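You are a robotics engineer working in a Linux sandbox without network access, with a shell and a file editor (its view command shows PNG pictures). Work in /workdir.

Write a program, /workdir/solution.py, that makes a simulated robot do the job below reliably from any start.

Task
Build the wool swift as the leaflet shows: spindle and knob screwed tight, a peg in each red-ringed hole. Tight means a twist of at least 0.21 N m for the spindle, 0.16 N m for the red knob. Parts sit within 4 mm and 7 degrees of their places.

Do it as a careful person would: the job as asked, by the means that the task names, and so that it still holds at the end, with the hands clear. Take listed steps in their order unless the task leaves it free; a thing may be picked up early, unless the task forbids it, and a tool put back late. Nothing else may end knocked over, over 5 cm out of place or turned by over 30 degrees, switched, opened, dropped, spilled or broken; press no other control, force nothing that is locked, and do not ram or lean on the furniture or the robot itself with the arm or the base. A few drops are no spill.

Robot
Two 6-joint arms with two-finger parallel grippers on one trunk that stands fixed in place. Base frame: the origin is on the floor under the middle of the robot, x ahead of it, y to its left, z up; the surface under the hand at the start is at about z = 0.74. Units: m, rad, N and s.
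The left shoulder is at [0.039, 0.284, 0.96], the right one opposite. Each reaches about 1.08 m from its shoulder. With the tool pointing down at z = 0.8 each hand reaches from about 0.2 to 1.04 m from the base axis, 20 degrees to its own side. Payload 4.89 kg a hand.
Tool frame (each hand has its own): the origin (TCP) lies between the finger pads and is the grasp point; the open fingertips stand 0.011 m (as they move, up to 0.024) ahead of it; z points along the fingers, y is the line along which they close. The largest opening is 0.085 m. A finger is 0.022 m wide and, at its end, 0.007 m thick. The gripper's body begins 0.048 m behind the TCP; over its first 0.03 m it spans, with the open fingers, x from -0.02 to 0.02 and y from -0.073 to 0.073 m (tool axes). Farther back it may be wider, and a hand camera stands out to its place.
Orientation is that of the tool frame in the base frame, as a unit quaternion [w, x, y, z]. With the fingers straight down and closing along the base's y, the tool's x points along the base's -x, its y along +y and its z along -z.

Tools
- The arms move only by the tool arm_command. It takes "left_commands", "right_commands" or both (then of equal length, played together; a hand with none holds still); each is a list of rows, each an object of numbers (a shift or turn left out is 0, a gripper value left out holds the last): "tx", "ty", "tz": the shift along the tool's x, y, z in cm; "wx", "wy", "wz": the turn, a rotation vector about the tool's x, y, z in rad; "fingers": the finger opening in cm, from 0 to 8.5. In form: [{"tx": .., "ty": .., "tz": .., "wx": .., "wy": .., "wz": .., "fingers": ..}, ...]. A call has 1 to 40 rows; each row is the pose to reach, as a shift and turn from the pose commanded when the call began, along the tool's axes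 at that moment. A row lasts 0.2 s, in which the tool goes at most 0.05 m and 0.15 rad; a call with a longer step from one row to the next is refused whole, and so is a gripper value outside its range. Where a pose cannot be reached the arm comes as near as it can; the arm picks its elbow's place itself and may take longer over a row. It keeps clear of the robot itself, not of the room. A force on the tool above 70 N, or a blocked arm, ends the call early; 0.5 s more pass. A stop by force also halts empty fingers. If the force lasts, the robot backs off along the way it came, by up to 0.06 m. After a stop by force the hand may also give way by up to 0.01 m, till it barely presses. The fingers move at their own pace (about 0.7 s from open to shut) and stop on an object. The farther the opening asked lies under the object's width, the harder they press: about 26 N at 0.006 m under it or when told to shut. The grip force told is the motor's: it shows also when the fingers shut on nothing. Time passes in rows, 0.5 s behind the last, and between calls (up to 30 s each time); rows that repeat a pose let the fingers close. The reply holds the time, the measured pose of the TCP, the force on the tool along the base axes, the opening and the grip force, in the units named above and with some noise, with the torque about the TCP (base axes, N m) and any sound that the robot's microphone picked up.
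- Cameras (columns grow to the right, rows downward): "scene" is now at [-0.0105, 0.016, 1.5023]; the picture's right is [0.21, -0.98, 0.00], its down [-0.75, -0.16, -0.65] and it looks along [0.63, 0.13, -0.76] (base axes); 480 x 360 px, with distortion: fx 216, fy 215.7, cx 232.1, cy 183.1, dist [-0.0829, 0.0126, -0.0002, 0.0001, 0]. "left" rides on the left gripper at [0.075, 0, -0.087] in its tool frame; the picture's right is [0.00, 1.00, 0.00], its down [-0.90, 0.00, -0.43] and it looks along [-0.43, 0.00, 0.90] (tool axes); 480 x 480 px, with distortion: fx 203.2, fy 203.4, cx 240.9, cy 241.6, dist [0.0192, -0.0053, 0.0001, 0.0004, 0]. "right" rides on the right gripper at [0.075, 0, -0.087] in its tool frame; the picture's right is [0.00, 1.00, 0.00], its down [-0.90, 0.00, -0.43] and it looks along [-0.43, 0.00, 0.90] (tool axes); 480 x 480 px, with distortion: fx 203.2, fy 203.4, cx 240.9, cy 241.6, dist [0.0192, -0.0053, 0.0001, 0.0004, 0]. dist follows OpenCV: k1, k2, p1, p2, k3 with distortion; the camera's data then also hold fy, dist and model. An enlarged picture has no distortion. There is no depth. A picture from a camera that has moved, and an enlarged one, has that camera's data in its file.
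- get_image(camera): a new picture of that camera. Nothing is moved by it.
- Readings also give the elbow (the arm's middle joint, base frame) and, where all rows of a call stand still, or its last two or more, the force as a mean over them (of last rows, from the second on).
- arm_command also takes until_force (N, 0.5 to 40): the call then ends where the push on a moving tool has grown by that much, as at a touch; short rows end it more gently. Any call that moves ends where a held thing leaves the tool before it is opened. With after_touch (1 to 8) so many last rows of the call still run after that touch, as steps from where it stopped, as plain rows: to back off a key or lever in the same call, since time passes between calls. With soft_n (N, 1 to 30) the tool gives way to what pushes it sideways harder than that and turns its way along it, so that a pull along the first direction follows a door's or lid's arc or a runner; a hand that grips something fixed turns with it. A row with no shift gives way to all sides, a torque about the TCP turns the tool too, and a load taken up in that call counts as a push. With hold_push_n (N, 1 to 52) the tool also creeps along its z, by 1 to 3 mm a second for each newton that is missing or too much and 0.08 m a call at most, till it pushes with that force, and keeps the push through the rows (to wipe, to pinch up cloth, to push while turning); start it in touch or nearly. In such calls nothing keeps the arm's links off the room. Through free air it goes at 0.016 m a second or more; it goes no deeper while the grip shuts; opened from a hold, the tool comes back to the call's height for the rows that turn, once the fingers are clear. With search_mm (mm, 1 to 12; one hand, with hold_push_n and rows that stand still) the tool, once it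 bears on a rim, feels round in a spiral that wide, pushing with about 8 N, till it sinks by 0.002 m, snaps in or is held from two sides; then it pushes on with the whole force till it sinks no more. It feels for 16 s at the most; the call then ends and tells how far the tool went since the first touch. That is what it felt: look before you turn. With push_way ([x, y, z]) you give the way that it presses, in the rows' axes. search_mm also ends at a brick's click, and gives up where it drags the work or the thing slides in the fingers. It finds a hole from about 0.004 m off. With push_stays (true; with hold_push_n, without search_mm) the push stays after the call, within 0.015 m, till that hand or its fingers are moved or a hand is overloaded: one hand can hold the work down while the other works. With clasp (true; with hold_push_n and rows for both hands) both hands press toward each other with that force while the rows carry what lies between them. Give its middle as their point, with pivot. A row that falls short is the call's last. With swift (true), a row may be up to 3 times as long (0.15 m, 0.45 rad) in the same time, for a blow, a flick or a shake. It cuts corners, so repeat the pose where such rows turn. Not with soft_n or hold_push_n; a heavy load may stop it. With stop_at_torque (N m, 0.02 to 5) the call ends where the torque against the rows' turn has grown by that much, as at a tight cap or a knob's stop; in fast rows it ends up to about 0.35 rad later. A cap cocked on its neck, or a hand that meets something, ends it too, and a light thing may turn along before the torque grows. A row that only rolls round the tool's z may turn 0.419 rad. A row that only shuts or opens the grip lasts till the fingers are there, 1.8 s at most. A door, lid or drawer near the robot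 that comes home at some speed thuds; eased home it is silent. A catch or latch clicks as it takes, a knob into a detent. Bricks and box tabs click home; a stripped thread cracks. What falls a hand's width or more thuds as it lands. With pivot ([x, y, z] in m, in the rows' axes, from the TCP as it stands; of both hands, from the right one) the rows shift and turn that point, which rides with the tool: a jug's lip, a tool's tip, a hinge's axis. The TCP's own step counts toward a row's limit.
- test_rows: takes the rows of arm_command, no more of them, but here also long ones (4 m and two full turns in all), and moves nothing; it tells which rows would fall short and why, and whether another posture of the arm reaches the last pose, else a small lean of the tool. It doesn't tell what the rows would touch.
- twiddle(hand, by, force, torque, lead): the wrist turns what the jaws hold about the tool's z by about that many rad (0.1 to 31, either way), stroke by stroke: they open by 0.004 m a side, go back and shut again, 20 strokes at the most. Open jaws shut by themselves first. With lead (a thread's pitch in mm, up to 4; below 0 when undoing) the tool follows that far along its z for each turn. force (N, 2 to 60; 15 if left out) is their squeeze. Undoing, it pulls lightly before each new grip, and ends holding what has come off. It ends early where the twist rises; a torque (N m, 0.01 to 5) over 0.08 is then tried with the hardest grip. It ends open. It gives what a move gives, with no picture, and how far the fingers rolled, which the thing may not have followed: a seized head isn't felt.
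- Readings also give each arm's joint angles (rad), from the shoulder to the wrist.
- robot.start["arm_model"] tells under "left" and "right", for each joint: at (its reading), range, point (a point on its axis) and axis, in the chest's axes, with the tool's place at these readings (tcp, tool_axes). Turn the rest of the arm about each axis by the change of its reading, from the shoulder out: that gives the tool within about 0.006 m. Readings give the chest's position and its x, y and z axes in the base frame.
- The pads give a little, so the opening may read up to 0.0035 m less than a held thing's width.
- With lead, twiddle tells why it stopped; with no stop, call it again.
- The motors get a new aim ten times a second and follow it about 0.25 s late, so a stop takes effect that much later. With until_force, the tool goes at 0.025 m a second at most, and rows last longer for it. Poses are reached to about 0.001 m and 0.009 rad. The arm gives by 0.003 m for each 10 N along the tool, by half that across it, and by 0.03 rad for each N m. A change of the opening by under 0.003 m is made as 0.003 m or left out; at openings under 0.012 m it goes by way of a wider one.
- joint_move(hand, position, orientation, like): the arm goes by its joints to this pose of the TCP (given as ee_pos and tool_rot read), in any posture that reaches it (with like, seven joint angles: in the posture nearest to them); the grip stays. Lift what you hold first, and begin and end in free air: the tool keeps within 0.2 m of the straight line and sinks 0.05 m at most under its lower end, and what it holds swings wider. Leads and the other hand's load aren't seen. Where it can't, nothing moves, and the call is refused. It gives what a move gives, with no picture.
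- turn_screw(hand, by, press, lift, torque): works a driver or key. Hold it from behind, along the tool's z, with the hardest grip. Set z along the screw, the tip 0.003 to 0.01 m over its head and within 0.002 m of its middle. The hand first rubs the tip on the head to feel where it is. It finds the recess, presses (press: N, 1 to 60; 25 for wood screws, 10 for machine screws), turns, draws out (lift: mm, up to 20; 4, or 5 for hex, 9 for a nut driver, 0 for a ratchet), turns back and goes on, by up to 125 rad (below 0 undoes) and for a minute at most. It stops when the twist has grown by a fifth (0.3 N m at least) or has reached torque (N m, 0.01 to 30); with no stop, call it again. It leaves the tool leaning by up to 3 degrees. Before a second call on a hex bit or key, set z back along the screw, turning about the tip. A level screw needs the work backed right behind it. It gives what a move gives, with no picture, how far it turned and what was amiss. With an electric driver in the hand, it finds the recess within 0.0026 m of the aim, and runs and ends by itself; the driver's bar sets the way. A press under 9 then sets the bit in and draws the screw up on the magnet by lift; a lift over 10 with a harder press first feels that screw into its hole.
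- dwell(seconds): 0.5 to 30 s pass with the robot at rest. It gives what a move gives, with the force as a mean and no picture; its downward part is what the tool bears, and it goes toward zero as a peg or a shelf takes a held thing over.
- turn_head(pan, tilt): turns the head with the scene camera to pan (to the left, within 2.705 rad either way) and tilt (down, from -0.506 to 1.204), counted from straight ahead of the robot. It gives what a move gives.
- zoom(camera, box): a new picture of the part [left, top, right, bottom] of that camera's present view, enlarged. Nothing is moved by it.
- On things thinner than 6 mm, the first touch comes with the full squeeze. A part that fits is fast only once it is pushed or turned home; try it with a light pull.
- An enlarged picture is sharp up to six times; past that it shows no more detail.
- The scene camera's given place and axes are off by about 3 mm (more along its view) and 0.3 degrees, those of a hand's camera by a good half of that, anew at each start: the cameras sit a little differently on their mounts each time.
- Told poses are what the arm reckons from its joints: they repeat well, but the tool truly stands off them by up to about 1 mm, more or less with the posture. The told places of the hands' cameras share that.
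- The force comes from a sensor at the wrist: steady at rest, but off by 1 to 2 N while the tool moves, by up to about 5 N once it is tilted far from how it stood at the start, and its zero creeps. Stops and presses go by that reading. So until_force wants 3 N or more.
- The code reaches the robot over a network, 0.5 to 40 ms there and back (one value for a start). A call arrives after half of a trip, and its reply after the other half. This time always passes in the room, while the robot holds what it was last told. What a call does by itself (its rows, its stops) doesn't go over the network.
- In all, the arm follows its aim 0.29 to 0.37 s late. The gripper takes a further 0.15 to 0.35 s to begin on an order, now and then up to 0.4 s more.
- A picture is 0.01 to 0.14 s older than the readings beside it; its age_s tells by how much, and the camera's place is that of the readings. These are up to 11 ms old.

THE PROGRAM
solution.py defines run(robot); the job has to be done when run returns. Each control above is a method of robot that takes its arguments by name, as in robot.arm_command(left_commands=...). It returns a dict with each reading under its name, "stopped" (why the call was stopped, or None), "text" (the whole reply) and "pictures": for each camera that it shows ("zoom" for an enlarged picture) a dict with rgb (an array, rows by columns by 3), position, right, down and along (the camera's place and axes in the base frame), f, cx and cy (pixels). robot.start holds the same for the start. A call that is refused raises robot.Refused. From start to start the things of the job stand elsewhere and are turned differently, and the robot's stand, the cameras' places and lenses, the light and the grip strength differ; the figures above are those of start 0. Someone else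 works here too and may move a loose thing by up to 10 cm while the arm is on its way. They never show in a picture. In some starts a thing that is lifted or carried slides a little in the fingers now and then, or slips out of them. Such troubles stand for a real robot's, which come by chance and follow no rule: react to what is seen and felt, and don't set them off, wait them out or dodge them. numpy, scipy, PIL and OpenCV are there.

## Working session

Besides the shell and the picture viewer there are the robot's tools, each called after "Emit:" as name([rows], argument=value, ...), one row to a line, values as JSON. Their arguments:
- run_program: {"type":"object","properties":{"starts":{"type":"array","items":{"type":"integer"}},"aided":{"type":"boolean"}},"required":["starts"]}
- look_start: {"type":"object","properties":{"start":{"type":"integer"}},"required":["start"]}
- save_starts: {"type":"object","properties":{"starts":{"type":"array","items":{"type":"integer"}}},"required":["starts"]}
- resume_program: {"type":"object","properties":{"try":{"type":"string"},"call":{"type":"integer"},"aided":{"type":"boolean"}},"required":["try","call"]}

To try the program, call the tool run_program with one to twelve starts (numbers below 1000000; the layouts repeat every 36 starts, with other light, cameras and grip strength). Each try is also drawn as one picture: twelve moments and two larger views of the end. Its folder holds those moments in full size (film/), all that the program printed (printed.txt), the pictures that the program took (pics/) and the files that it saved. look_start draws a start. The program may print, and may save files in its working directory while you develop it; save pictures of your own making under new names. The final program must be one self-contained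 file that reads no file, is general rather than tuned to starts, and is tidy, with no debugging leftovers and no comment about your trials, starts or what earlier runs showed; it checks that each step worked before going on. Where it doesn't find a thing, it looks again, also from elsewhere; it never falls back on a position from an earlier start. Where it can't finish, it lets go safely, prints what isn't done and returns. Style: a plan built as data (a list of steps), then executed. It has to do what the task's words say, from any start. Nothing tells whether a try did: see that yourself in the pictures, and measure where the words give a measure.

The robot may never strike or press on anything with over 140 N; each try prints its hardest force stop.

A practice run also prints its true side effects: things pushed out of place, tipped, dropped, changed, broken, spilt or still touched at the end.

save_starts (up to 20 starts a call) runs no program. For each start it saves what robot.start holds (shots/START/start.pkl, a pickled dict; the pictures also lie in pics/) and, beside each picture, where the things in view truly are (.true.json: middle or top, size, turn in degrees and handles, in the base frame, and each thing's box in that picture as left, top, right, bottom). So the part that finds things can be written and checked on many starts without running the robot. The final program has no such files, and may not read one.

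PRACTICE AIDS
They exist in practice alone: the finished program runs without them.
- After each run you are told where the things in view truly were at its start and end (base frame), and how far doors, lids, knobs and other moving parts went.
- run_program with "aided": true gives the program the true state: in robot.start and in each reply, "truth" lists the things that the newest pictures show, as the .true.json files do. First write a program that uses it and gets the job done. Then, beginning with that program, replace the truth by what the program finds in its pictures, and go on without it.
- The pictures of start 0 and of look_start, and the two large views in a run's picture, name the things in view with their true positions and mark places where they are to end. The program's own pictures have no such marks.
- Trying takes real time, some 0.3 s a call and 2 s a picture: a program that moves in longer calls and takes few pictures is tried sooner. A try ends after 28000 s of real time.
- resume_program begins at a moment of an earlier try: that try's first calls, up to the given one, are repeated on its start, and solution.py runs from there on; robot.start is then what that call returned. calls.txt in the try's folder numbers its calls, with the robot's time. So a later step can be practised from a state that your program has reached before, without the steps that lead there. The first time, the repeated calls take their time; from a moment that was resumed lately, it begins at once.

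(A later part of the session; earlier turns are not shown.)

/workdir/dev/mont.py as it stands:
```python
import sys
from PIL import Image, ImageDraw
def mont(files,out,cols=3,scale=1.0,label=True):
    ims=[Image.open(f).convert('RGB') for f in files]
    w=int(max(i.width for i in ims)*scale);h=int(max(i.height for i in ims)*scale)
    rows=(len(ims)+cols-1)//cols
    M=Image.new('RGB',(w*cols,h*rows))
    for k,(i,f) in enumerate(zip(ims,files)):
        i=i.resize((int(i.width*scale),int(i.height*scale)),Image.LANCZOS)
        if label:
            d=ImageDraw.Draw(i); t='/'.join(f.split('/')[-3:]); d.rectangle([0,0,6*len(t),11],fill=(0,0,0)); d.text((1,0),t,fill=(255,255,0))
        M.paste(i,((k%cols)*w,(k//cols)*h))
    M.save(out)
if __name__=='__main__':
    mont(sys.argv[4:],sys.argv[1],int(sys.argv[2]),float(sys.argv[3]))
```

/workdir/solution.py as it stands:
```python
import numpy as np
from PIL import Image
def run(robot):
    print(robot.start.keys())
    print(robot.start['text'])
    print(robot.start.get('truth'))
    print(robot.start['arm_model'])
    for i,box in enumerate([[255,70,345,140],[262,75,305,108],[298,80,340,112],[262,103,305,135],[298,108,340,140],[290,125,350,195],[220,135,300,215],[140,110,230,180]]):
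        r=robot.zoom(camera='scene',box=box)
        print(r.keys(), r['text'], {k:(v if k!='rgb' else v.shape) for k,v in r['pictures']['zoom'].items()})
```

View /workdir/dev/a.png

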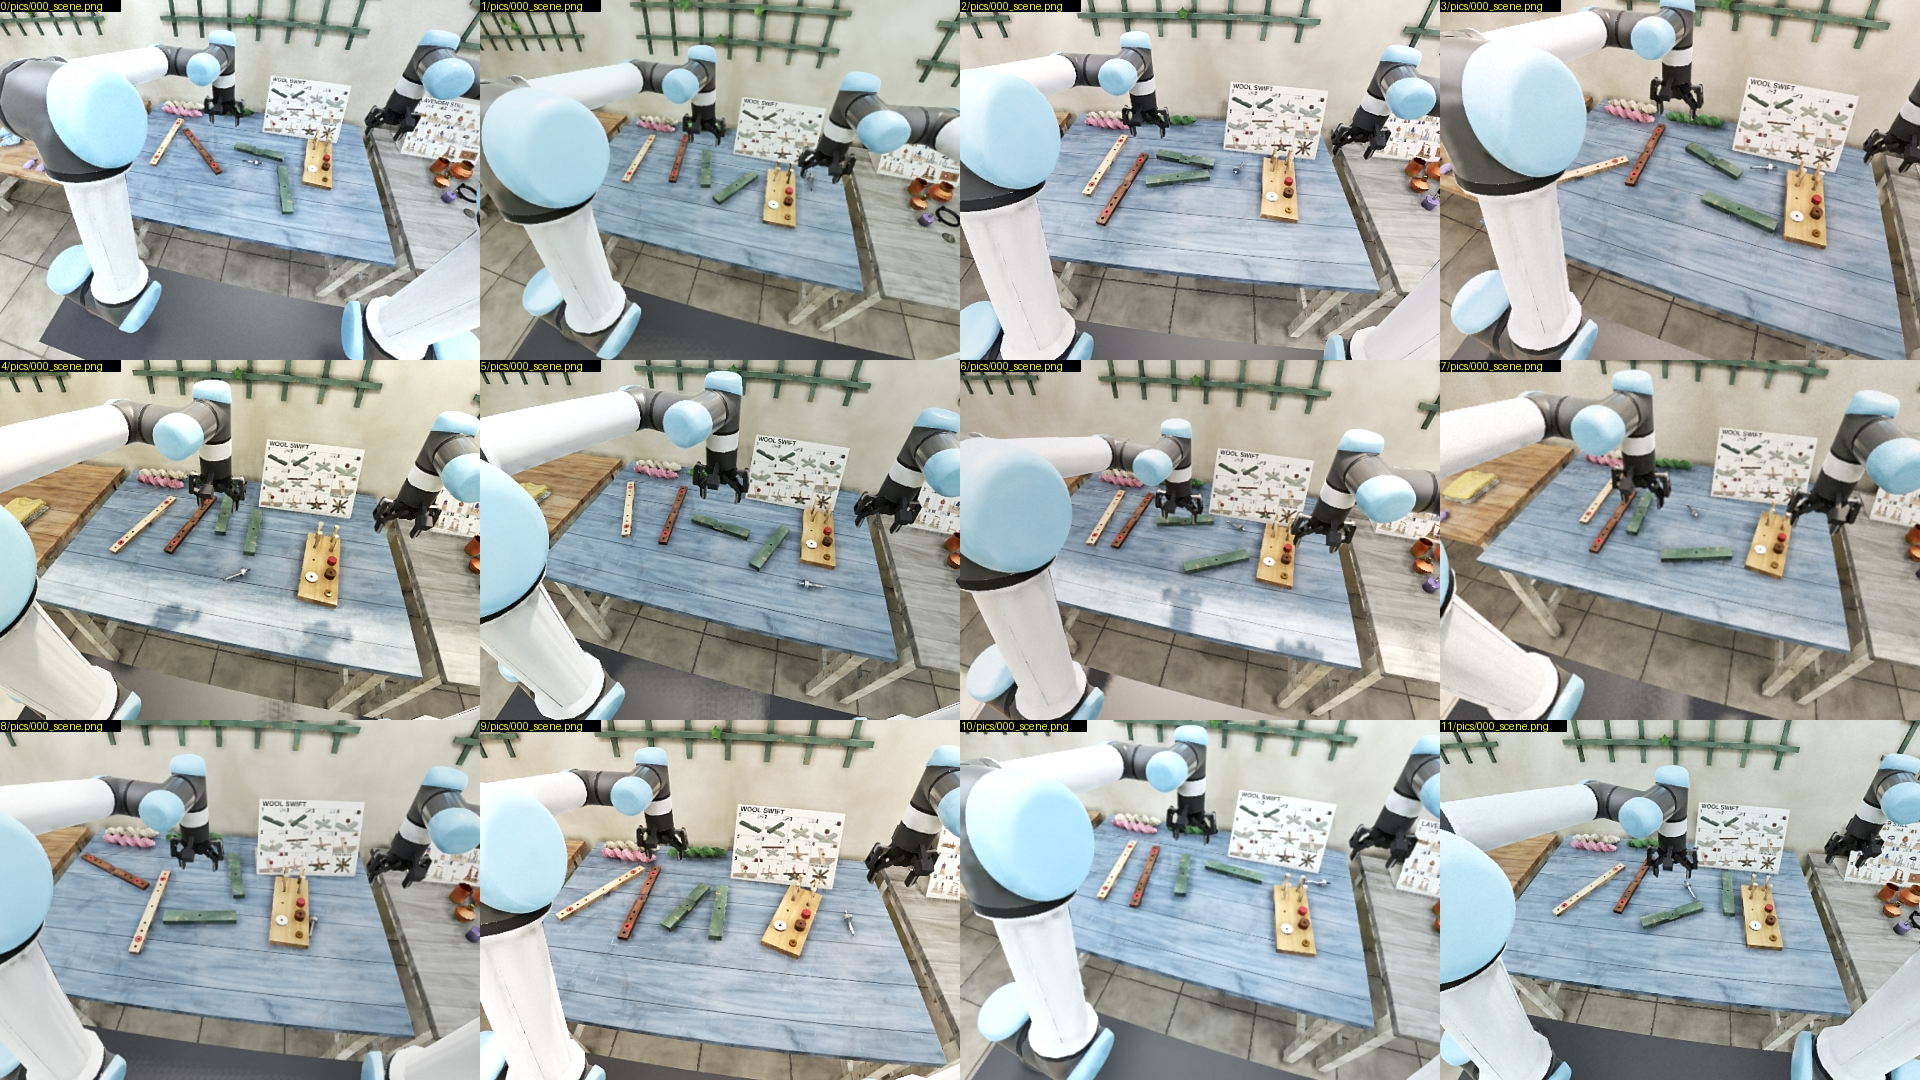

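```bash
cd /workdir; cat > dev/lay2.py <<'EOF'
import json,glob,sys,pickle
import numpy as np, cv2
tiles=[]
col={'lower foot':(0,120,0),'upper foot':(0,220,0),'dark arm':(20,50,120),'pale arm':(120,200,230),'parts board':(0,160,255),'spindle':(255,0,0)}
for s in range(20):
    T={}
    for f in glob.glob(f'shots/{s}/pics/*.true.json'):
        for t in json.load(open(f))['things']:
            T[(t['name'],tuple(t['centre']))]=t
    S=pickle.load(open(f'shots/{s}/start.pkl','rb'))
    im=np.full((260,400,3),255,np.uint8)
    P=lambda x,y:(int((0.9-y)*280),int((1.15-x)*280))
    for x in np.arange(0.3,1.11,0.1): cv2.line(im,P(x,1),P(x,-1),(225,225,225))
    for y in np.arange(-0.5,0.91,0.1): cv2.line(im,P(0,y),P(2,y),(225,225,225) if abs(y)>0.01 else (150,150,150))
    for k,t in T.items():
        c=np.array(t['centre'][:2]);a=np.radians(t['yaw']);u=np.array([np.cos(a),np.sin(a)]);v=np.array([-u[1],u[0]])
        sx,sy=t['size'][:2]
        if t['name']=='spindle': sx=0.106; cv2.circle(im,P(*(c+u*0.053)),3,(0,0,255),-1)
        pts=np.array([P(*(c+i*u*sx/2+j*v*sy/2)) for i,j in((1,1),(1,-1),(-1,-1),(-1,1))])
        cv2.polylines(im,[pts],True,col.get(t['name'],(0,0,0)),1)
    for h in('left','right'): cv2.drawMarker(im,P(*S[h+'_ee_pos'][:2]),(255,0,255),0,8)
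    cv2.putText(im,str(s),(5,20),0,0.7,(0,0,0),2); cv2.rectangle(im,(0,0),(399,259),(0,0,0))
    tiles.append(im)
    b=[t for t in T.values() if t['name']=='parts board'][0]
    a=np.radians(b['yaw']);R=np.array([[np.cos(a),np.sin(a)],[-np.sin(a),np.cos(a)]])
    print(s,len(T),b['centre'],b['yaw'],[(t['name'][:6],np.round(R@(np.array(t['centre'][:2])-b['centre'][:2])*1000).astype(int).tolist()) for t in T.values() if t['name'] in('wooden spacer','bearing ring','brass collar','red knob','spindle')],[ (t['tilt'],t['centre'][2]) for t in T.values() if t['tilt']], np.round(S['left_ee_pos'],2),np.round(S['right_ee_pos'],2),S['chest position'],np.round(S['pictures']['scene']['position'],3),S['pictures']['scene']['f'],S['pictures']['left']['f'])
cv2.imwrite('dev/a.png',np.vstack([np.hstack(tiles[i:i+4]) for i in range(0,20,4)]))
EOF
python3 dev/lay2.py; python3 dev/mont.py dev/b.png 4 1.0 shots/{1,4,6,8}/pics/000_{left,right}.png
```

```text
0 14 [0.825, -0.244, 0.752] -95.0 [('wooden', [32, -44]), ('bearin', [-30, -75]), ('brass ', [32, -125]), ('spindl', [-317, -97]), ('red kn', [35, 20])] [(100, 0.753)] [0.66 0.19 1.03] [ 0.63 -0.35  1.09] [0.0002, -0.0002, 0.96] [-0.01   0.016  1.502] 216.0 203.2
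1 14 [0.713, -0.112, 0.752] -90.0 [('wooden', [32, -44]), ('bearin', [-30, -75]), ('brass ', [33, -124]), ('spindl', [142, 129]), ('red kn', [34, 21])] [(100, 0.753)] [0.62 0.21 1.06] [ 0.53 -0.17  1.05] [-0.0001, -0.0, 0.9599] [-0.008  0.021  1.508] 223.8 203.2
2 14 [0.747, -0.247, 0.752] -96.0 [('wooden', [32, -45]), ('bearin', [-30, -75]), ('brass ', [32, -124]), ('spindl', [-166, 82]), ('red kn', [35, 21])] [(100, 0.753)] [0.68 0.24 1.02] [ 0.63 -0.39  1.03] [-0.0001, -0.0001, 0.9601] [-0.006  0.01   1.508] 261.1 203.2
3 14 [0.744, -0.193, 0.752] -88.0 [('wooden', [31, -45]), ('bearin', [-31, -75]), ('brass ', [31, -125]), ('spindl', [-157, 159]), ('red kn', [35, 20])] [(100, 0.753)] [0.66 0.26 1.08] [ 0.71 -0.33  1.02] [-0.0001, -0.0001, 0.9601] [-0.01   0.027  1.508] 286.4 203.2
4 14 [0.653, -0.177, 0.752] -96.0 [('wooden', [32, -45]), ('bearin', [-30, -76]), ('brass ', [32, -125]), ('spindl', [-287, -132]), ('red kn', [35, 20])] [(100, 0.753)] [0.53 0.17 1.08] [ 0.56 -0.3   1.05] [0.0, 0.0, 0.96] [-0.007  0.017  1.508] 261.6 203.2
5 14 [0.824, -0.23, 0.752] -92.0 [('wooden', [32, -45]), ('bearin', [-30, -75]), ('brass ', [31, -125]), ('spindl', [-19, -261]), ('red kn', [34, 20])] [(100, 0.752)] [0.54 0.14 1.09] [ 0.57 -0.29  1.06] [0.0, -0.0002, 0.9598] [-0.009  0.02   1.506] 253.0 203.2
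6 14 [0.762, -0.159, 0.752] -95.0 [('wooden', [32, -44]), ('bearin', [-30, -75]), ('brass ', [33, -125]), ('spindl', [-195, 111]), ('red kn', [34, 20])] [(100, 0.753)] [0.61 0.2  0.99] [ 0.53 -0.19  1.04] [-0.0, -0.0, 0.96] [-0.007  0.019  1.509] 258.8 203.2
7 14 [0.783, -0.17, 0.752] -99.0 [('wooden', [31, -45]), ('bearin', [-30, -76]), ('brass ', [32, -125]), ('spindl', [-345, 48]), ('red kn', [34, 20])] [(100, 0.753)] [0.51 0.23 1.07] [ 0.53 -0.19  1.08] [-0.0002, -0.0001, 0.9601] [-0.009  0.02   1.506] 270.6 203.2
8 14 [0.67, -0.127, 0.752] -93.0 [('wooden', [32, -44]), ('bearin', [-30, -75]), ('brass ', [33, -124]), ('spindl', [81, -67]), ('red kn', [35, 21])] [(100, 0.752)] [0.58 0.18 1.  ] [ 0.56 -0.35  1.02] [0.0, 0.0, 0.96] [-0.008  0.009  1.505] 269.8 203.2
9 14 [0.713, -0.195, 0.752] -111.0 [('wooden', [31, -45]), ('bearin', [-30, -75]), ('brass ', [31, -125]), ('spindl', [189, 72]), ('red kn', [35, 20])] [(100, 0.753)] [0.67 0.24 1.01] [ 0.56 -0.35  1.08] [-0.0001, 0.0001, 0.96] [-0.005  0.011  1.51 ] 281.2 203.2
10 14 [0.7, -0.161, 0.752] -83.0 [('wooden', [32, -45]), ('bearin', [-30, -75]), ('brass ', [31, -125]), ('spindl', [130, 221]), ('red kn', [35, 20])] [(100, 0.753)] [0.65 0.22 1.06] [ 0.65 -0.28  1.09] [-0.0, 0.0001, 0.9599] [-0.01   0.022  1.506] 262.3 203.2
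11 14 [0.678, -0.261, 0.752] -90.0 [('wooden', [32, -44]), ('bearin', [-30, -75]), ('brass ', [33, -124]), ('spindl', [-295, 110]), ('red kn', [35, 21])] [(100, 0.753)] [0.55 0.08 1.03] [ 0.63 -0.43  1.07] [0.0002, 0.0001, 0.9598] [-0.007  0.01   1.506] 245.1 203.2
12 14 [0.717, -0.061, 0.752] -75.0 [('wooden', [32, -46]), ('bearin', [-31, -76]), ('brass ', [32, -125]), ('spindl', [-263, 294]), ('red kn', [35, 20])] [(100, 0.753)] [0.51 0.3  1.  ] [ 0.63 -0.2   1.03] [-0.0001, 0.0, 0.9602] [-0.017  0.032  1.501] 239.6 203.2
13 14 [0.705, -0.102, 0.752] -95.0 [('wooden', [31, -45]), ('bearin', [-31, -75]), ('brass ', [31, -125]), ('spindl', [-291, -162]), ('red kn', [34, 20])] [(100, 0.753)] [0.63 0.24 1.02] [ 0.64 -0.23  1.02] [0.0001, 0.0, 0.96] [-0.01   0.026  1.508] 241.4 203.2
14 14 [0.713, -0.193, 0.752] -83.0 [('wooden', [32, -45]), ('bearin', [-30, -75]), ('brass ', [31, -125]), ('spindl', [-211, -264]), ('red kn', [35, 20])] [(100, 0.753)] [0.65 0.2  0.98] [ 0.63 -0.34  1.02] [-0.0, -0.0001, 0.9601] [-0.012  0.025  1.504] 255.9 203.2
15 14 [0.761, -0.113, 0.752] -90.0 [('wooden', [32, -45]), ('bearin', [-30, -75]), ('brass ', [32, -125]), ('spindl', [133, 66]), ('red kn', [35, 20])] [(100, 0.753)] [0.69 0.37 1.02] [ 0.53 -0.19  1.06] [0.0001, -0.0, 0.9601] [-0.009  0.021  1.507] 271.8 203.2
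16 14 [0.753, -0.275, 0.752] -79.0 [('wooden', [32, -46]), ('bearin', [-30, -76]), ('brass ', [32, -125]), ('spindl', [-140, 204]), ('red kn', [35, 20])] [(100, 0.753)] [0.59 0.12 1.07] [ 0.6  -0.42  1.07] [0.0001, 0.0001, 0.9598] [-0.01   0.011  1.502] 256.1 203.2
17 15 [0.636, -0.102, 0.752] -85.0 [('wooden', [32, -45]), ('bearin', [-30, -75]), ('brass ', [31, -125]), ('spindl', [197, -24]), ('red kn', [36, 20])] [(100, 0.753)] [0.69 0.33 1.02] [ 0.57 -0.22  1.06] [0.0, -0.0, 0.9602] [-0.007  0.026  1.513] 215.4 203.2
18 14 [0.637, -0.287, 0.752] -98.0 [('wooden', [33, -45]), ('bearin', [-30, -75]), ('brass ', [32, -126]), ('spindl', [-215, -2]), ('red kn', [36, 20])] [(100, 0.753)] [0.55 0.09 0.99] [ 0.59 -0.48  1.05] [-0.0, -0.0001, 0.9599] [-0.01   0.014  1.502] 260.1 203.2
19 14 [0.653, -0.129, 0.752] -94.0 [('wooden', [32, -45]), ('bearin', [-30, -75]), ('brass ', [33, -125]), ('spindl', [-268, 170]), ('red kn', [35, 20])] [(100, 0.753)] [0.54 0.16 1.04] [ 0.54 -0.29  1.08] [-0.0001, 0.0, 0.9599] [-1.00e-03  1.60e-02  1.52e+00] 245.9 203.2
```

View /workdir/dev/a.png

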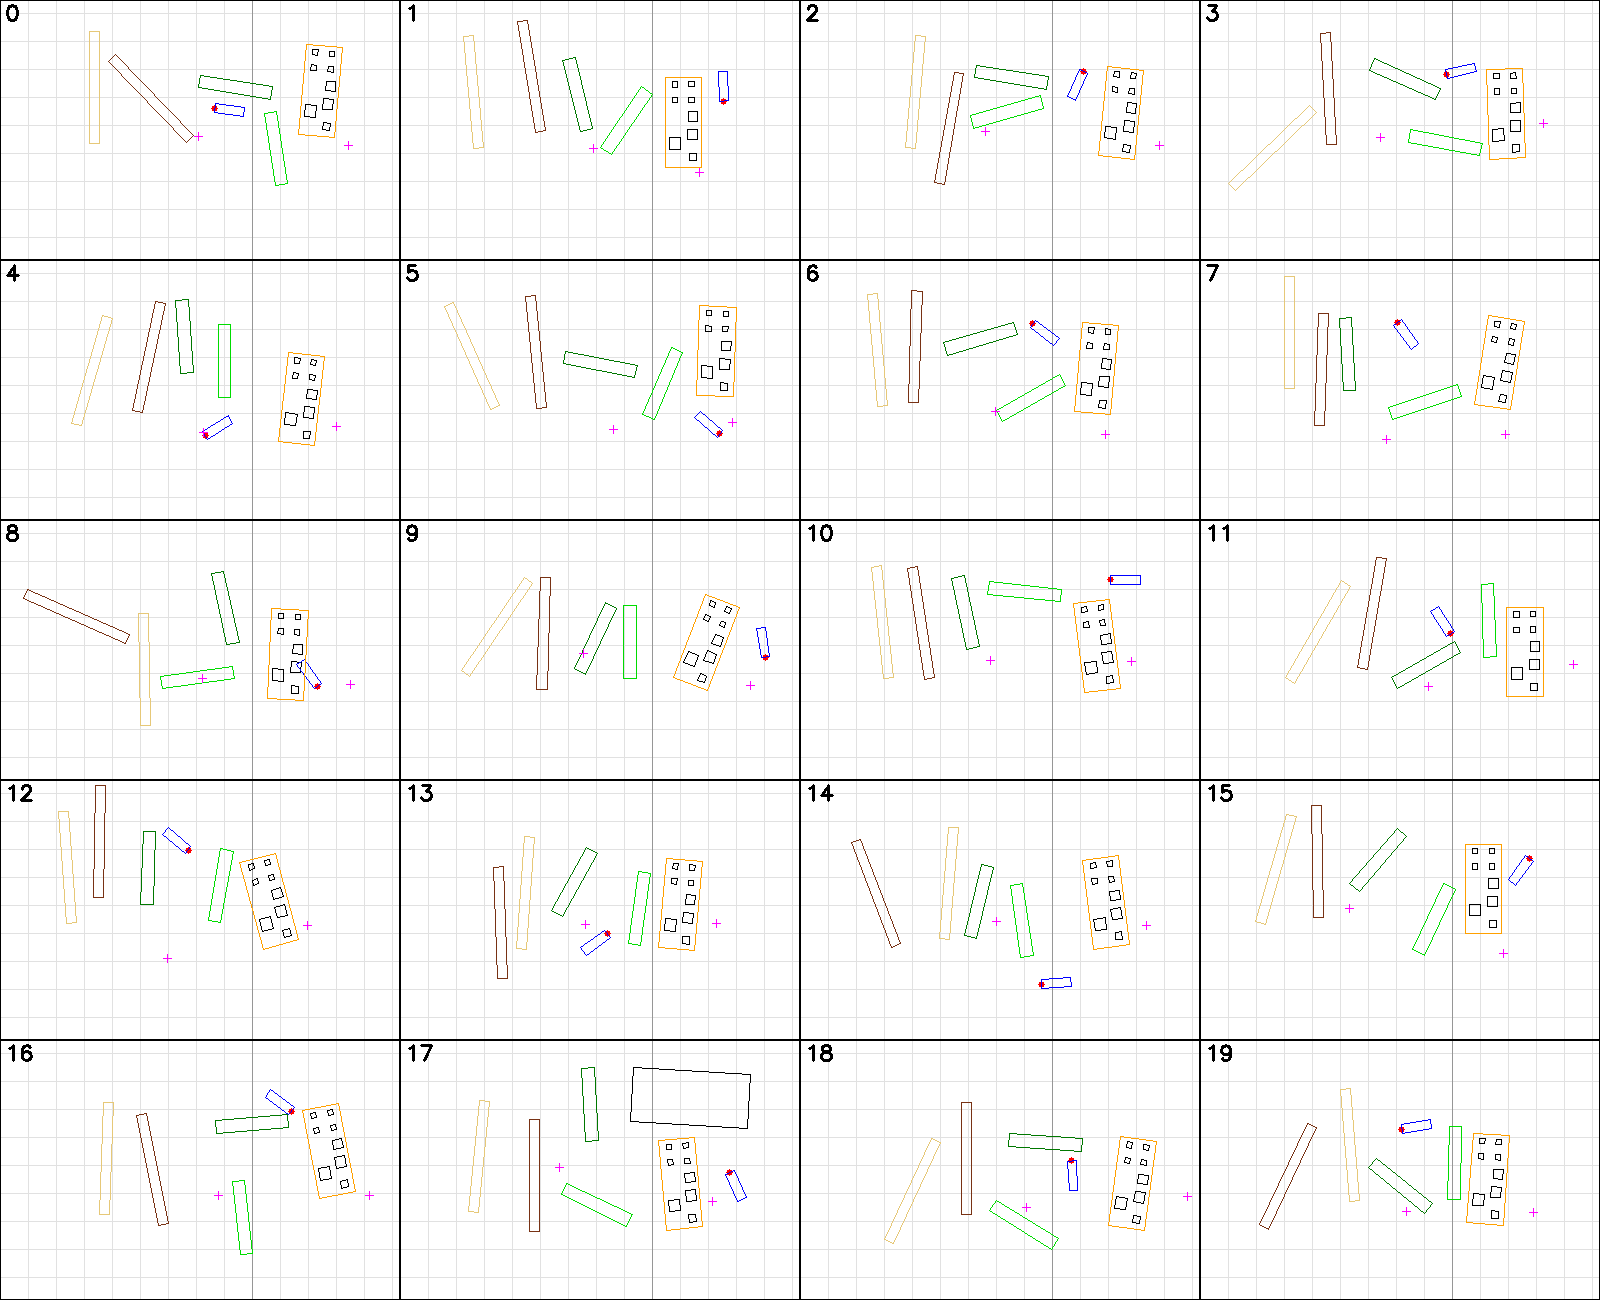

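View /workdir/dev/b.png

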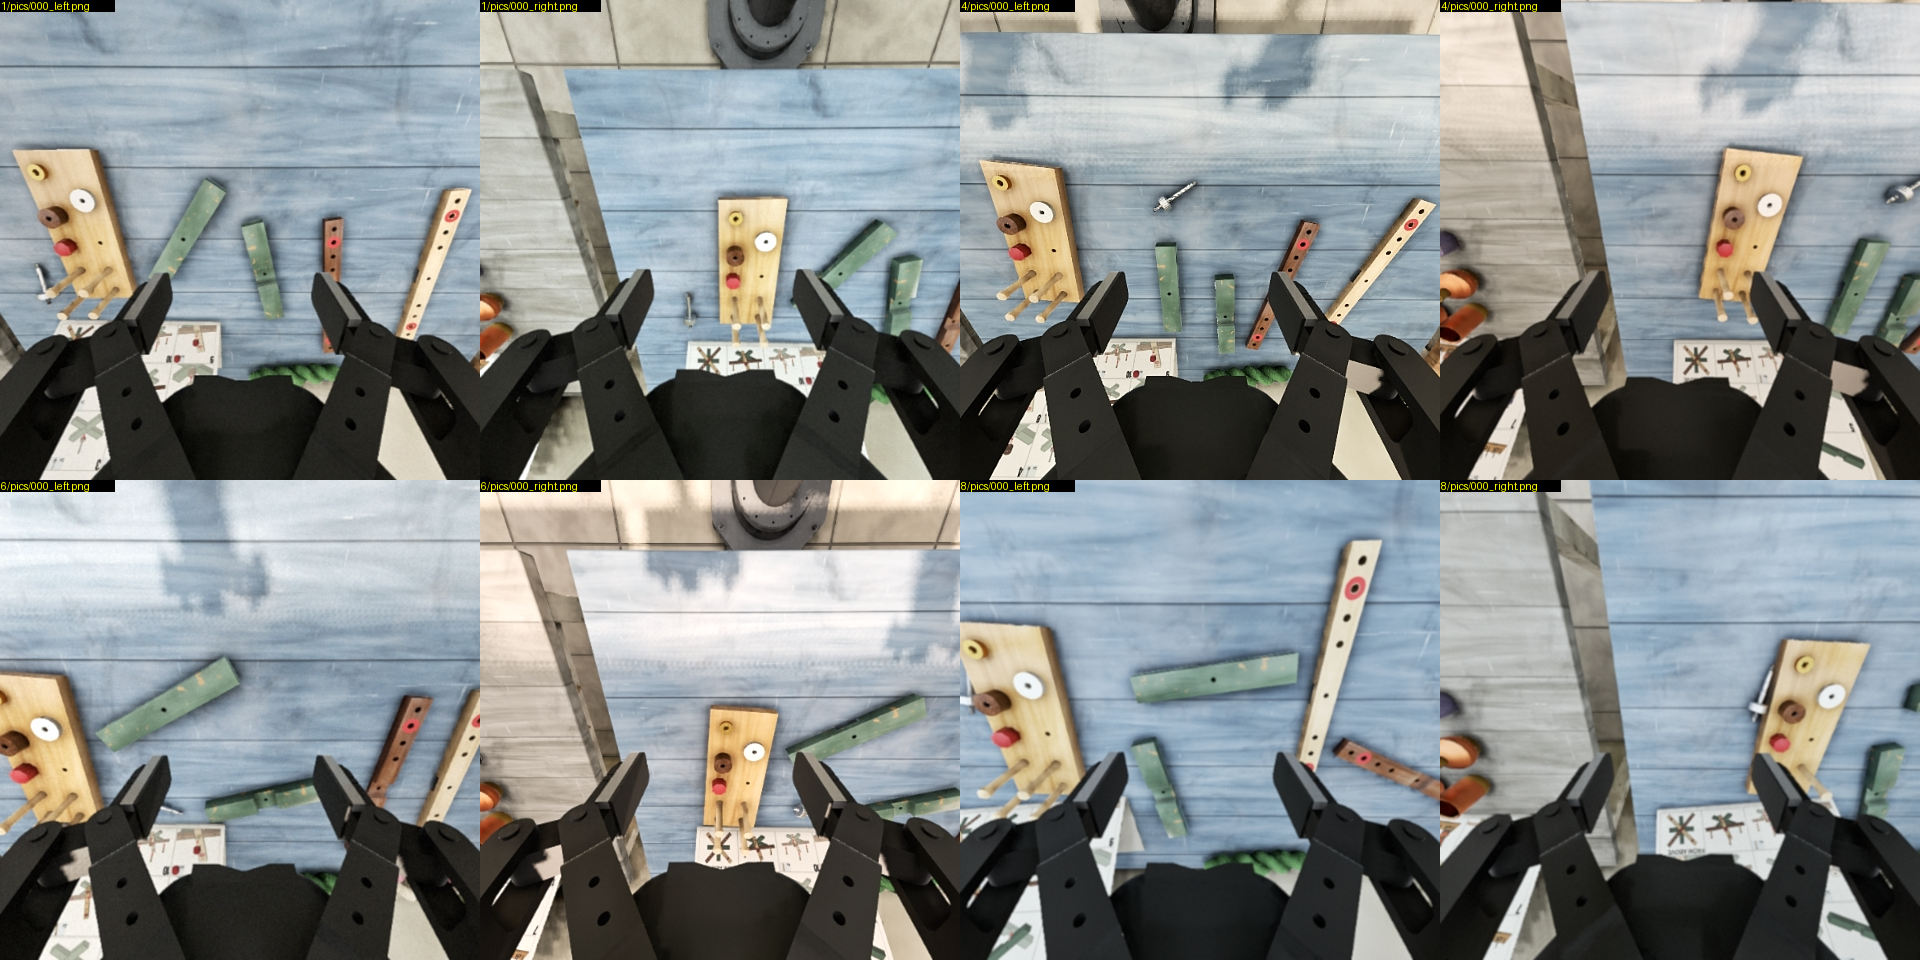

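```bash
cd /workdir; cat > dev/xlib.py <<'EOF'
import time, pickle
import numpy as np, cv2
from scipy.spatial.transform import Rotation as Rot
np.set_printoptions(precision=4,suppress=True,linewidth=200)
def Rq(q): return Rot.from_quat([q[1],q[2],q[3],q[0]]).as_matrix()
def Rz(a): return Rot.from_rotvec([0,0,a]).as_matrix()
def Ry(a): return Rot.from_rotvec([0,a,0]).as_matrix()
def Rx(a): return Rot.from_rotvec([a,0,0]).as_matrix()
DOWN=np.diag([-1.,1,-1])
def down(yaw=0,pitch=0): return Rz(yaw)@DOWN@Ry(pitch)
CAM=np.array([0.075,0,-0.087])
class X:
    def __init__(s,robot):
        s.r=robot; s.last=robot.start; s.n=0; s.truth=robot.start.get('truth')
    def call(s,name,**k):
        t=time.time(); r=getattr(s.r,name)(**k); s.n+=1
        if 'left_ee_pos' in r: s.last=r
        if r.get('truth'): s.truth=r['truth']
        if r.get('stopped'): print(' call',s.n,name,'STOPPED:',r['stopped'])
        return r
    def pose(s,h): return np.array(s.last[h+'_ee_pos']),Rq(s.last[h+'_tool_rot'])
    def rows(s,h,p,R,step=0.04,astep=0.12,fingers=None):
        p0,R0=s.pose(h); R=R0 if R is None else R
        d=R0.T@(np.array(p)-p0); w=Rot.from_matrix(R0.T@R).as_rotvec()
        n=int(max(1,np.ceil(np.linalg.norm(d)/step),np.ceil(np.linalg.norm(w)/astep)))
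        rows=[dict(zip(('tx','ty','tz','wx','wy','wz'),map(float,np.r_[d*100,w]*(i+1)/n))) for i in range(n)]
        if fingers is not None:
            for r in rows: r['fingers']=fingers*100
        return rows
    def go(s,h,p,R=None,step=0.04,astep=0.12,fingers=None,hold=0,**k):
        rows=s.rows(h,p,R,step,astep,fingers); rows=rows+[rows[-1]]*hold
        return s.call('arm_command',**{h+'_commands':rows},**k)
    def by(s,h,d,**k): return s.go(h,s.pose(h)[0]+d,None,**k)
    def grip(s,h,w): return s.call('arm_command',**{h+'_commands':[{'fingers':w*100}]})
    def thing(s,name):
        return [t for t in s.truth if t['name']==name]
    def zoom_at(s,h,P,half):
        p,R=s.pose(h); c=p+R@CAM; al=R@np.array([-0.4298,0,0.9029]); ri=R[:,1]; dn=np.cross(al,ri)
        v=np.array(P)-c; u=240.9+203.2*(v@ri)/(v@al); w=241.6+203.4*(v@dn)/(v@al); r=max(20,203*half/(v@al)); r=min(r,239)
        u=np.clip(u,r,480-r); w=np.clip(w,r,480-r)
        return s.call('zoom',camera=h,box=[float(u-r),float(w-r),float(u+r),float(w+r)])
    def show(s,h,tag=''):
        L=s.last; p,R=s.pose(h)
        print(f'[{s.n}] {tag} t={L["time_s"]} p={p} z={R[:,2]} yaw={np.degrees(np.arctan2(-R[0,1],R[1,1])):.1f} F={L[h+"_contact_force"]} T={L[h+"_torque"]} w={L[h+"_grip_width"]} g={L[h+"_grasp_force"]}')
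EOF
cat > dev/x.sh <<'EOF'
#!/bin/bash
cd /workdir; cat dev/xlib.py $1 > solution.py
EOF
chmod +x dev/x.sh
cat > dev/e1.py <<'EOF'
def run(robot):
    x=X(robot)
    T={t['name']:t for t in x.truth}
    def over(h,P,dist,yaw=0,tilt=0.0,half=0.03):
        R=down(yaw,0.444+tilt)
        al=R@np.array([-0.4298,0,0.9029])
        p=np.array(P)-al*dist-R@CAM
        t=time.time()
        r=x.go(h,p,R); 
        x.show(h,f'dt {time.time()-t:.2f} pics {list(r["pictures"])}')
        return r
    r=over('left',T['spindle']['centre'],0.2); print(r['text']); print(r.keys())
    r=x.zoom_at('left',T['spindle']['centre'],0.06); print(r['text'])
    over('left',T['lower foot']['centre'],0.2); x.zoom_at('left',T['lower foot']['centre'],0.04); x.zoom_at('left',T['lower foot']['centre'],0.14)
    over('left',T['dark arm']['centre'],0.25); x.zoom_at('left',T['dark arm']['centre'],0.04); x.zoom_at('left',T['dark arm']['centre'],0.2)
    over('left',T['pale arm']['centre'],0.25); x.zoom_at('left',T['pale arm']['centre'],0.04); x.zoom_at('left',T['pale arm']['centre'],0.21)
    over('right',T['upper foot']['centre'],0.2); x.zoom_at('right',T['upper foot']['centre'],0.04)
    over('right',T['wooden spacer']['centre'],0.25); x.zoom_at('right',T['wooden spacer']['centre'],0.11)
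    for n in ('wooden spacer','bearing ring','brass collar','red knob'): x.zoom_at('right',T[n]['centre'],0.025)
    over('right',[0.93,-0.25,0.8],0.32,0,-0.9); x.zoom_at('right',[0.93,-0.25,0.8],0.07)
    over('right',[1.08,-0.15,0.86],0.35,0,-1.0); x.zoom_at('right',[1.08,-0.15,0.86],0.24)
EOF
dev/x.sh dev/e1.py
```

```text
(no output)
```

Emit:
run_program(starts=[0], aided=true)

```text
start 0: the program ran to its end; ended at 17 s after 23 calls; force stops 0; side effects: none; picture: runs/003_start0/film.png
truly, at the start (base frame, m): lower foot middle [0.838, 0.058, 0.753], turned 81.0 degrees; upper foot middle [0.62, -0.086, 0.753], turned -171.0 degrees; wooden spacer middle [0.778, -0.272, 0.775], turned -95.0 degrees; bearing ring middle [0.753, -0.208, 0.768], turned -95.0 degrees; dark arm middle [0.799, 0.36, 0.749], turned 44.0 degrees; pale arm middle [0.839, 0.561, 0.749], turned 0.0 degrees; brass collar middle [0.698, -0.265, 0.768], turned -95.0 degrees; peg middle [0.963, -0.226, 0.798], turned -95.0 degrees; peg middle [0.957, -0.286, 0.798], turned -95.0 degrees; peg middle [0.908, -0.221, 0.798], turned -95.0 degrees; peg middle [0.903, -0.281, 0.798], turned -95.0 degrees; spindle middle [0.756, 0.08, 0.753], turned 82.0 degrees; red knob middle [0.842, -0.281, 0.776], turned -95.0 degrees; parts board middle [0.825, -0.244, 0.752], turned -95.0 degrees
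truly, at the end (base frame, m): lower foot middle [0.838, 0.058, 0.753], turned 81.0 degrees; upper foot middle [0.62, -0.086, 0.753], turned -171.0 degrees; wooden spacer middle [0.778, -0.272, 0.775], turned -95.0 degrees; bearing ring middle [0.753, -0.208, 0.768], turned -95.0 degrees; dark arm middle [0.799, 0.36, 0.749], turned 44.0 degrees; pale arm middle [0.839, 0.561, 0.749], turned 0.0 degrees; brass collar middle [0.698, -0.265, 0.768], turned -95.0 degrees; peg middle [0.963, -0.226, 0.798], turned -95.0 degrees; peg middle [0.957, -0.286, 0.798], turned -95.0 degrees; peg middle [0.908, -0.221, 0.798], turned -95.0 degrees; peg middle [0.903, -0.281, 0.798], turned -95.0 degrees; spindle middle [0.756, 0.08, 0.753], turned 82.0 degrees; red knob middle [0.842, -0.281, 0.776], turned -95.0 degrees; parts board middle [0.825, -0.244, 0.752], turned -95.0 degrees; leaflet middle [1.118, -0.152, 0.873], turned -91.0 degrees; wool skein middle [1.1, 0.58, 0.767], turned -94.0 degrees
[1] dt 1.30 pics [] t=2.8 p=[0.786  0.0808 0.8425] z=[-0.429  -0.003  -0.9033] yaw=-0.2 F=[-0.3, 0.1, -0.4] T=[0.0, -0.02, 0.05] w=0.0851 g=0.0
time_s: 2.8
left_ee_pos: [0.786, 0.0808, 0.8425]
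left_tool_rot: [-0.22, 0.002, 0.976, -0.002]
left_contact_force: [-0.3, 0.1, -0.4]
left_torque: [0.0, -0.02, 0.05]
left_grip_width: 0.0851
left_grasp_force: 0.0
left_joint angles: [0.237, 1.248, 0.0, 0.3, 1.117, 1.468, 0.211]
left_elbow: [0.45, 0.3181, 1.0951]
right_ee_pos: [0.629, -0.3462, 1.0873]
right_tool_rot: [0.0, 0.0, 1.0, 0.0]
right_contact_force: [0.0, 0.9, 0.2]
right_torque: [-0.11, -0.01, 0.01]
right_grip_width: 0.0851
right_grasp_force: 0.1
right_joint angles: [-0.106, 0.162, 0.0, 1.536, 1.7, 1.571, -0.106]
right_elbow: [0.129, -0.4201, 1.379]
left joints allow a turn about the tool's z of: [3.142, -2.793]
chest position: [0.0002, -0.0002, 0.96]
chest axes: [[1.0, 0.0, 0.0], [0.0, 1.0, 0.0], [0.0, 0.0, 1.0]]
head pan, tilt: [0.209, 0.869]
dict_keys(['stopped', 'text', 'time_s', 'left_ee_pos', 'left_tool_rot', 'left_contact_force', 'left_torque', 'left_grip_width', 'left_grasp_force', 'left_joint angles', 'left_elbow', 'right_ee_pos', 'right_tool_rot', 'right_contact_force', 'right_torque', 'right_grip_width', 'right_grasp_force', 'right_joint angles', 'right_elbow', "left joints allow a turn about the tool's z of", 'chest position', 'chest axes', 'head pan, tilt', 'truth', 'pictures'])
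3.95 times; it has an f, cx and cy of its own
[3] dt 0.44 pics [] t=3.7 p=[0.7954 0.0784 0.8418] z=[-0.4273 -0.003  -0.9041] yaw=-0.2 F=[-0.5, 0.4, 0.3] T=[-0.02, -0.08, 0.06] w=0.0851 g=0.1
[6] dt 1.32 pics [] t=6.8 p=[0.8276 0.3588 0.8899] z=[-0.4273  0.0022 -0.9041] yaw=0.4 F=[-0.5, 0.3, -0.4] T=[-0.02, -0.03, 0.05] w=0.0851 g=0.1
[9] dt 0.88 pics [] t=8.3 p=[0.8505 0.4738 0.8878] z=[-0.4273 -0.002  -0.9041] yaw=0.0 F=[-0.2, 0.0, 0.2] T=[0.02, -0.02, 0.04] w=0.0851 g=0.1
[12] dt 1.33 pics [] t=10.9 p=[ 0.6502 -0.0856  0.8418] z=[-0.4273 -0.0028 -0.9041] yaw=0.2 F=[0.0, 0.8, 0.4] T=[-0.14, -0.04, 0.03] w=0.0851 g=0.1
[14] dt 1.04 pics [] t=12.8 p=[ 0.8072 -0.2734  0.914 ] z=[-0.4329  0.0033 -0.9014] yaw=-0.4 F=[-0.1, 1.9, 0.1] T=[-0.24, -0.03, 0.08] w=0.0851 g=0.0
[20] dt 1.22 pics [] t=15.1 p=[ 0.785  -0.2498  0.9536] z=[ 0.4439  0.0019 -0.8961] yaw=0.0 F=[-0.2, 0.0, -0.2] T=[0.01, -0.04, 0.01] w=0.0851 g=0.1
[22] dt 0.91 pics [] t=16.7 p=[ 0.8953 -0.1494  1.0146] z=[ 0.5199 -0.0025 -0.8542] yaw=-0.1 F=[-1.5, 0.0, -0.1] T=[0.06, -0.2, 0.05] w=0.0851 g=0.0
```

```bash
cd /workdir; ls runs/003_start0/pics/*.png; python3 dev/mont.py dev/a.png 4 1.0 $(ls runs/003_start0/pics/*zoom.png | head -12);  python3 dev/mont.py dev/b.png 2 1.8 $(ls runs/003_start0/pics/*zoom.png | tail -2)
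```

```text
runs/003_start0/pics/000_left.png
runs/003_start0/pics/000_right.png
runs/003_start0/pics/000_scene.png
runs/003_start0/pics/002_zoom.png
runs/003_start0/pics/004_zoom.png
runs/003_start0/pics/005_zoom.png
runs/003_start0/pics/008_zoom.png
runs/003_start0/pics/009_zoom.png
runs/003_start0/pics/011_zoom.png
runs/003_start0/pics/012_zoom.png
runs/003_start0/pics/014_zoom.png
runs/003_start0/pics/017_zoom.png
runs/003_start0/pics/018_zoom.png
runs/003_start0/pics/019_zoom.png
runs/003_start0/pics/020_zoom.png
runs/003_start0/pics/021_zoom.png
runs/003_start0/pics/023_zoom.png
runs/003_start0/pics/025_zoom.png
```

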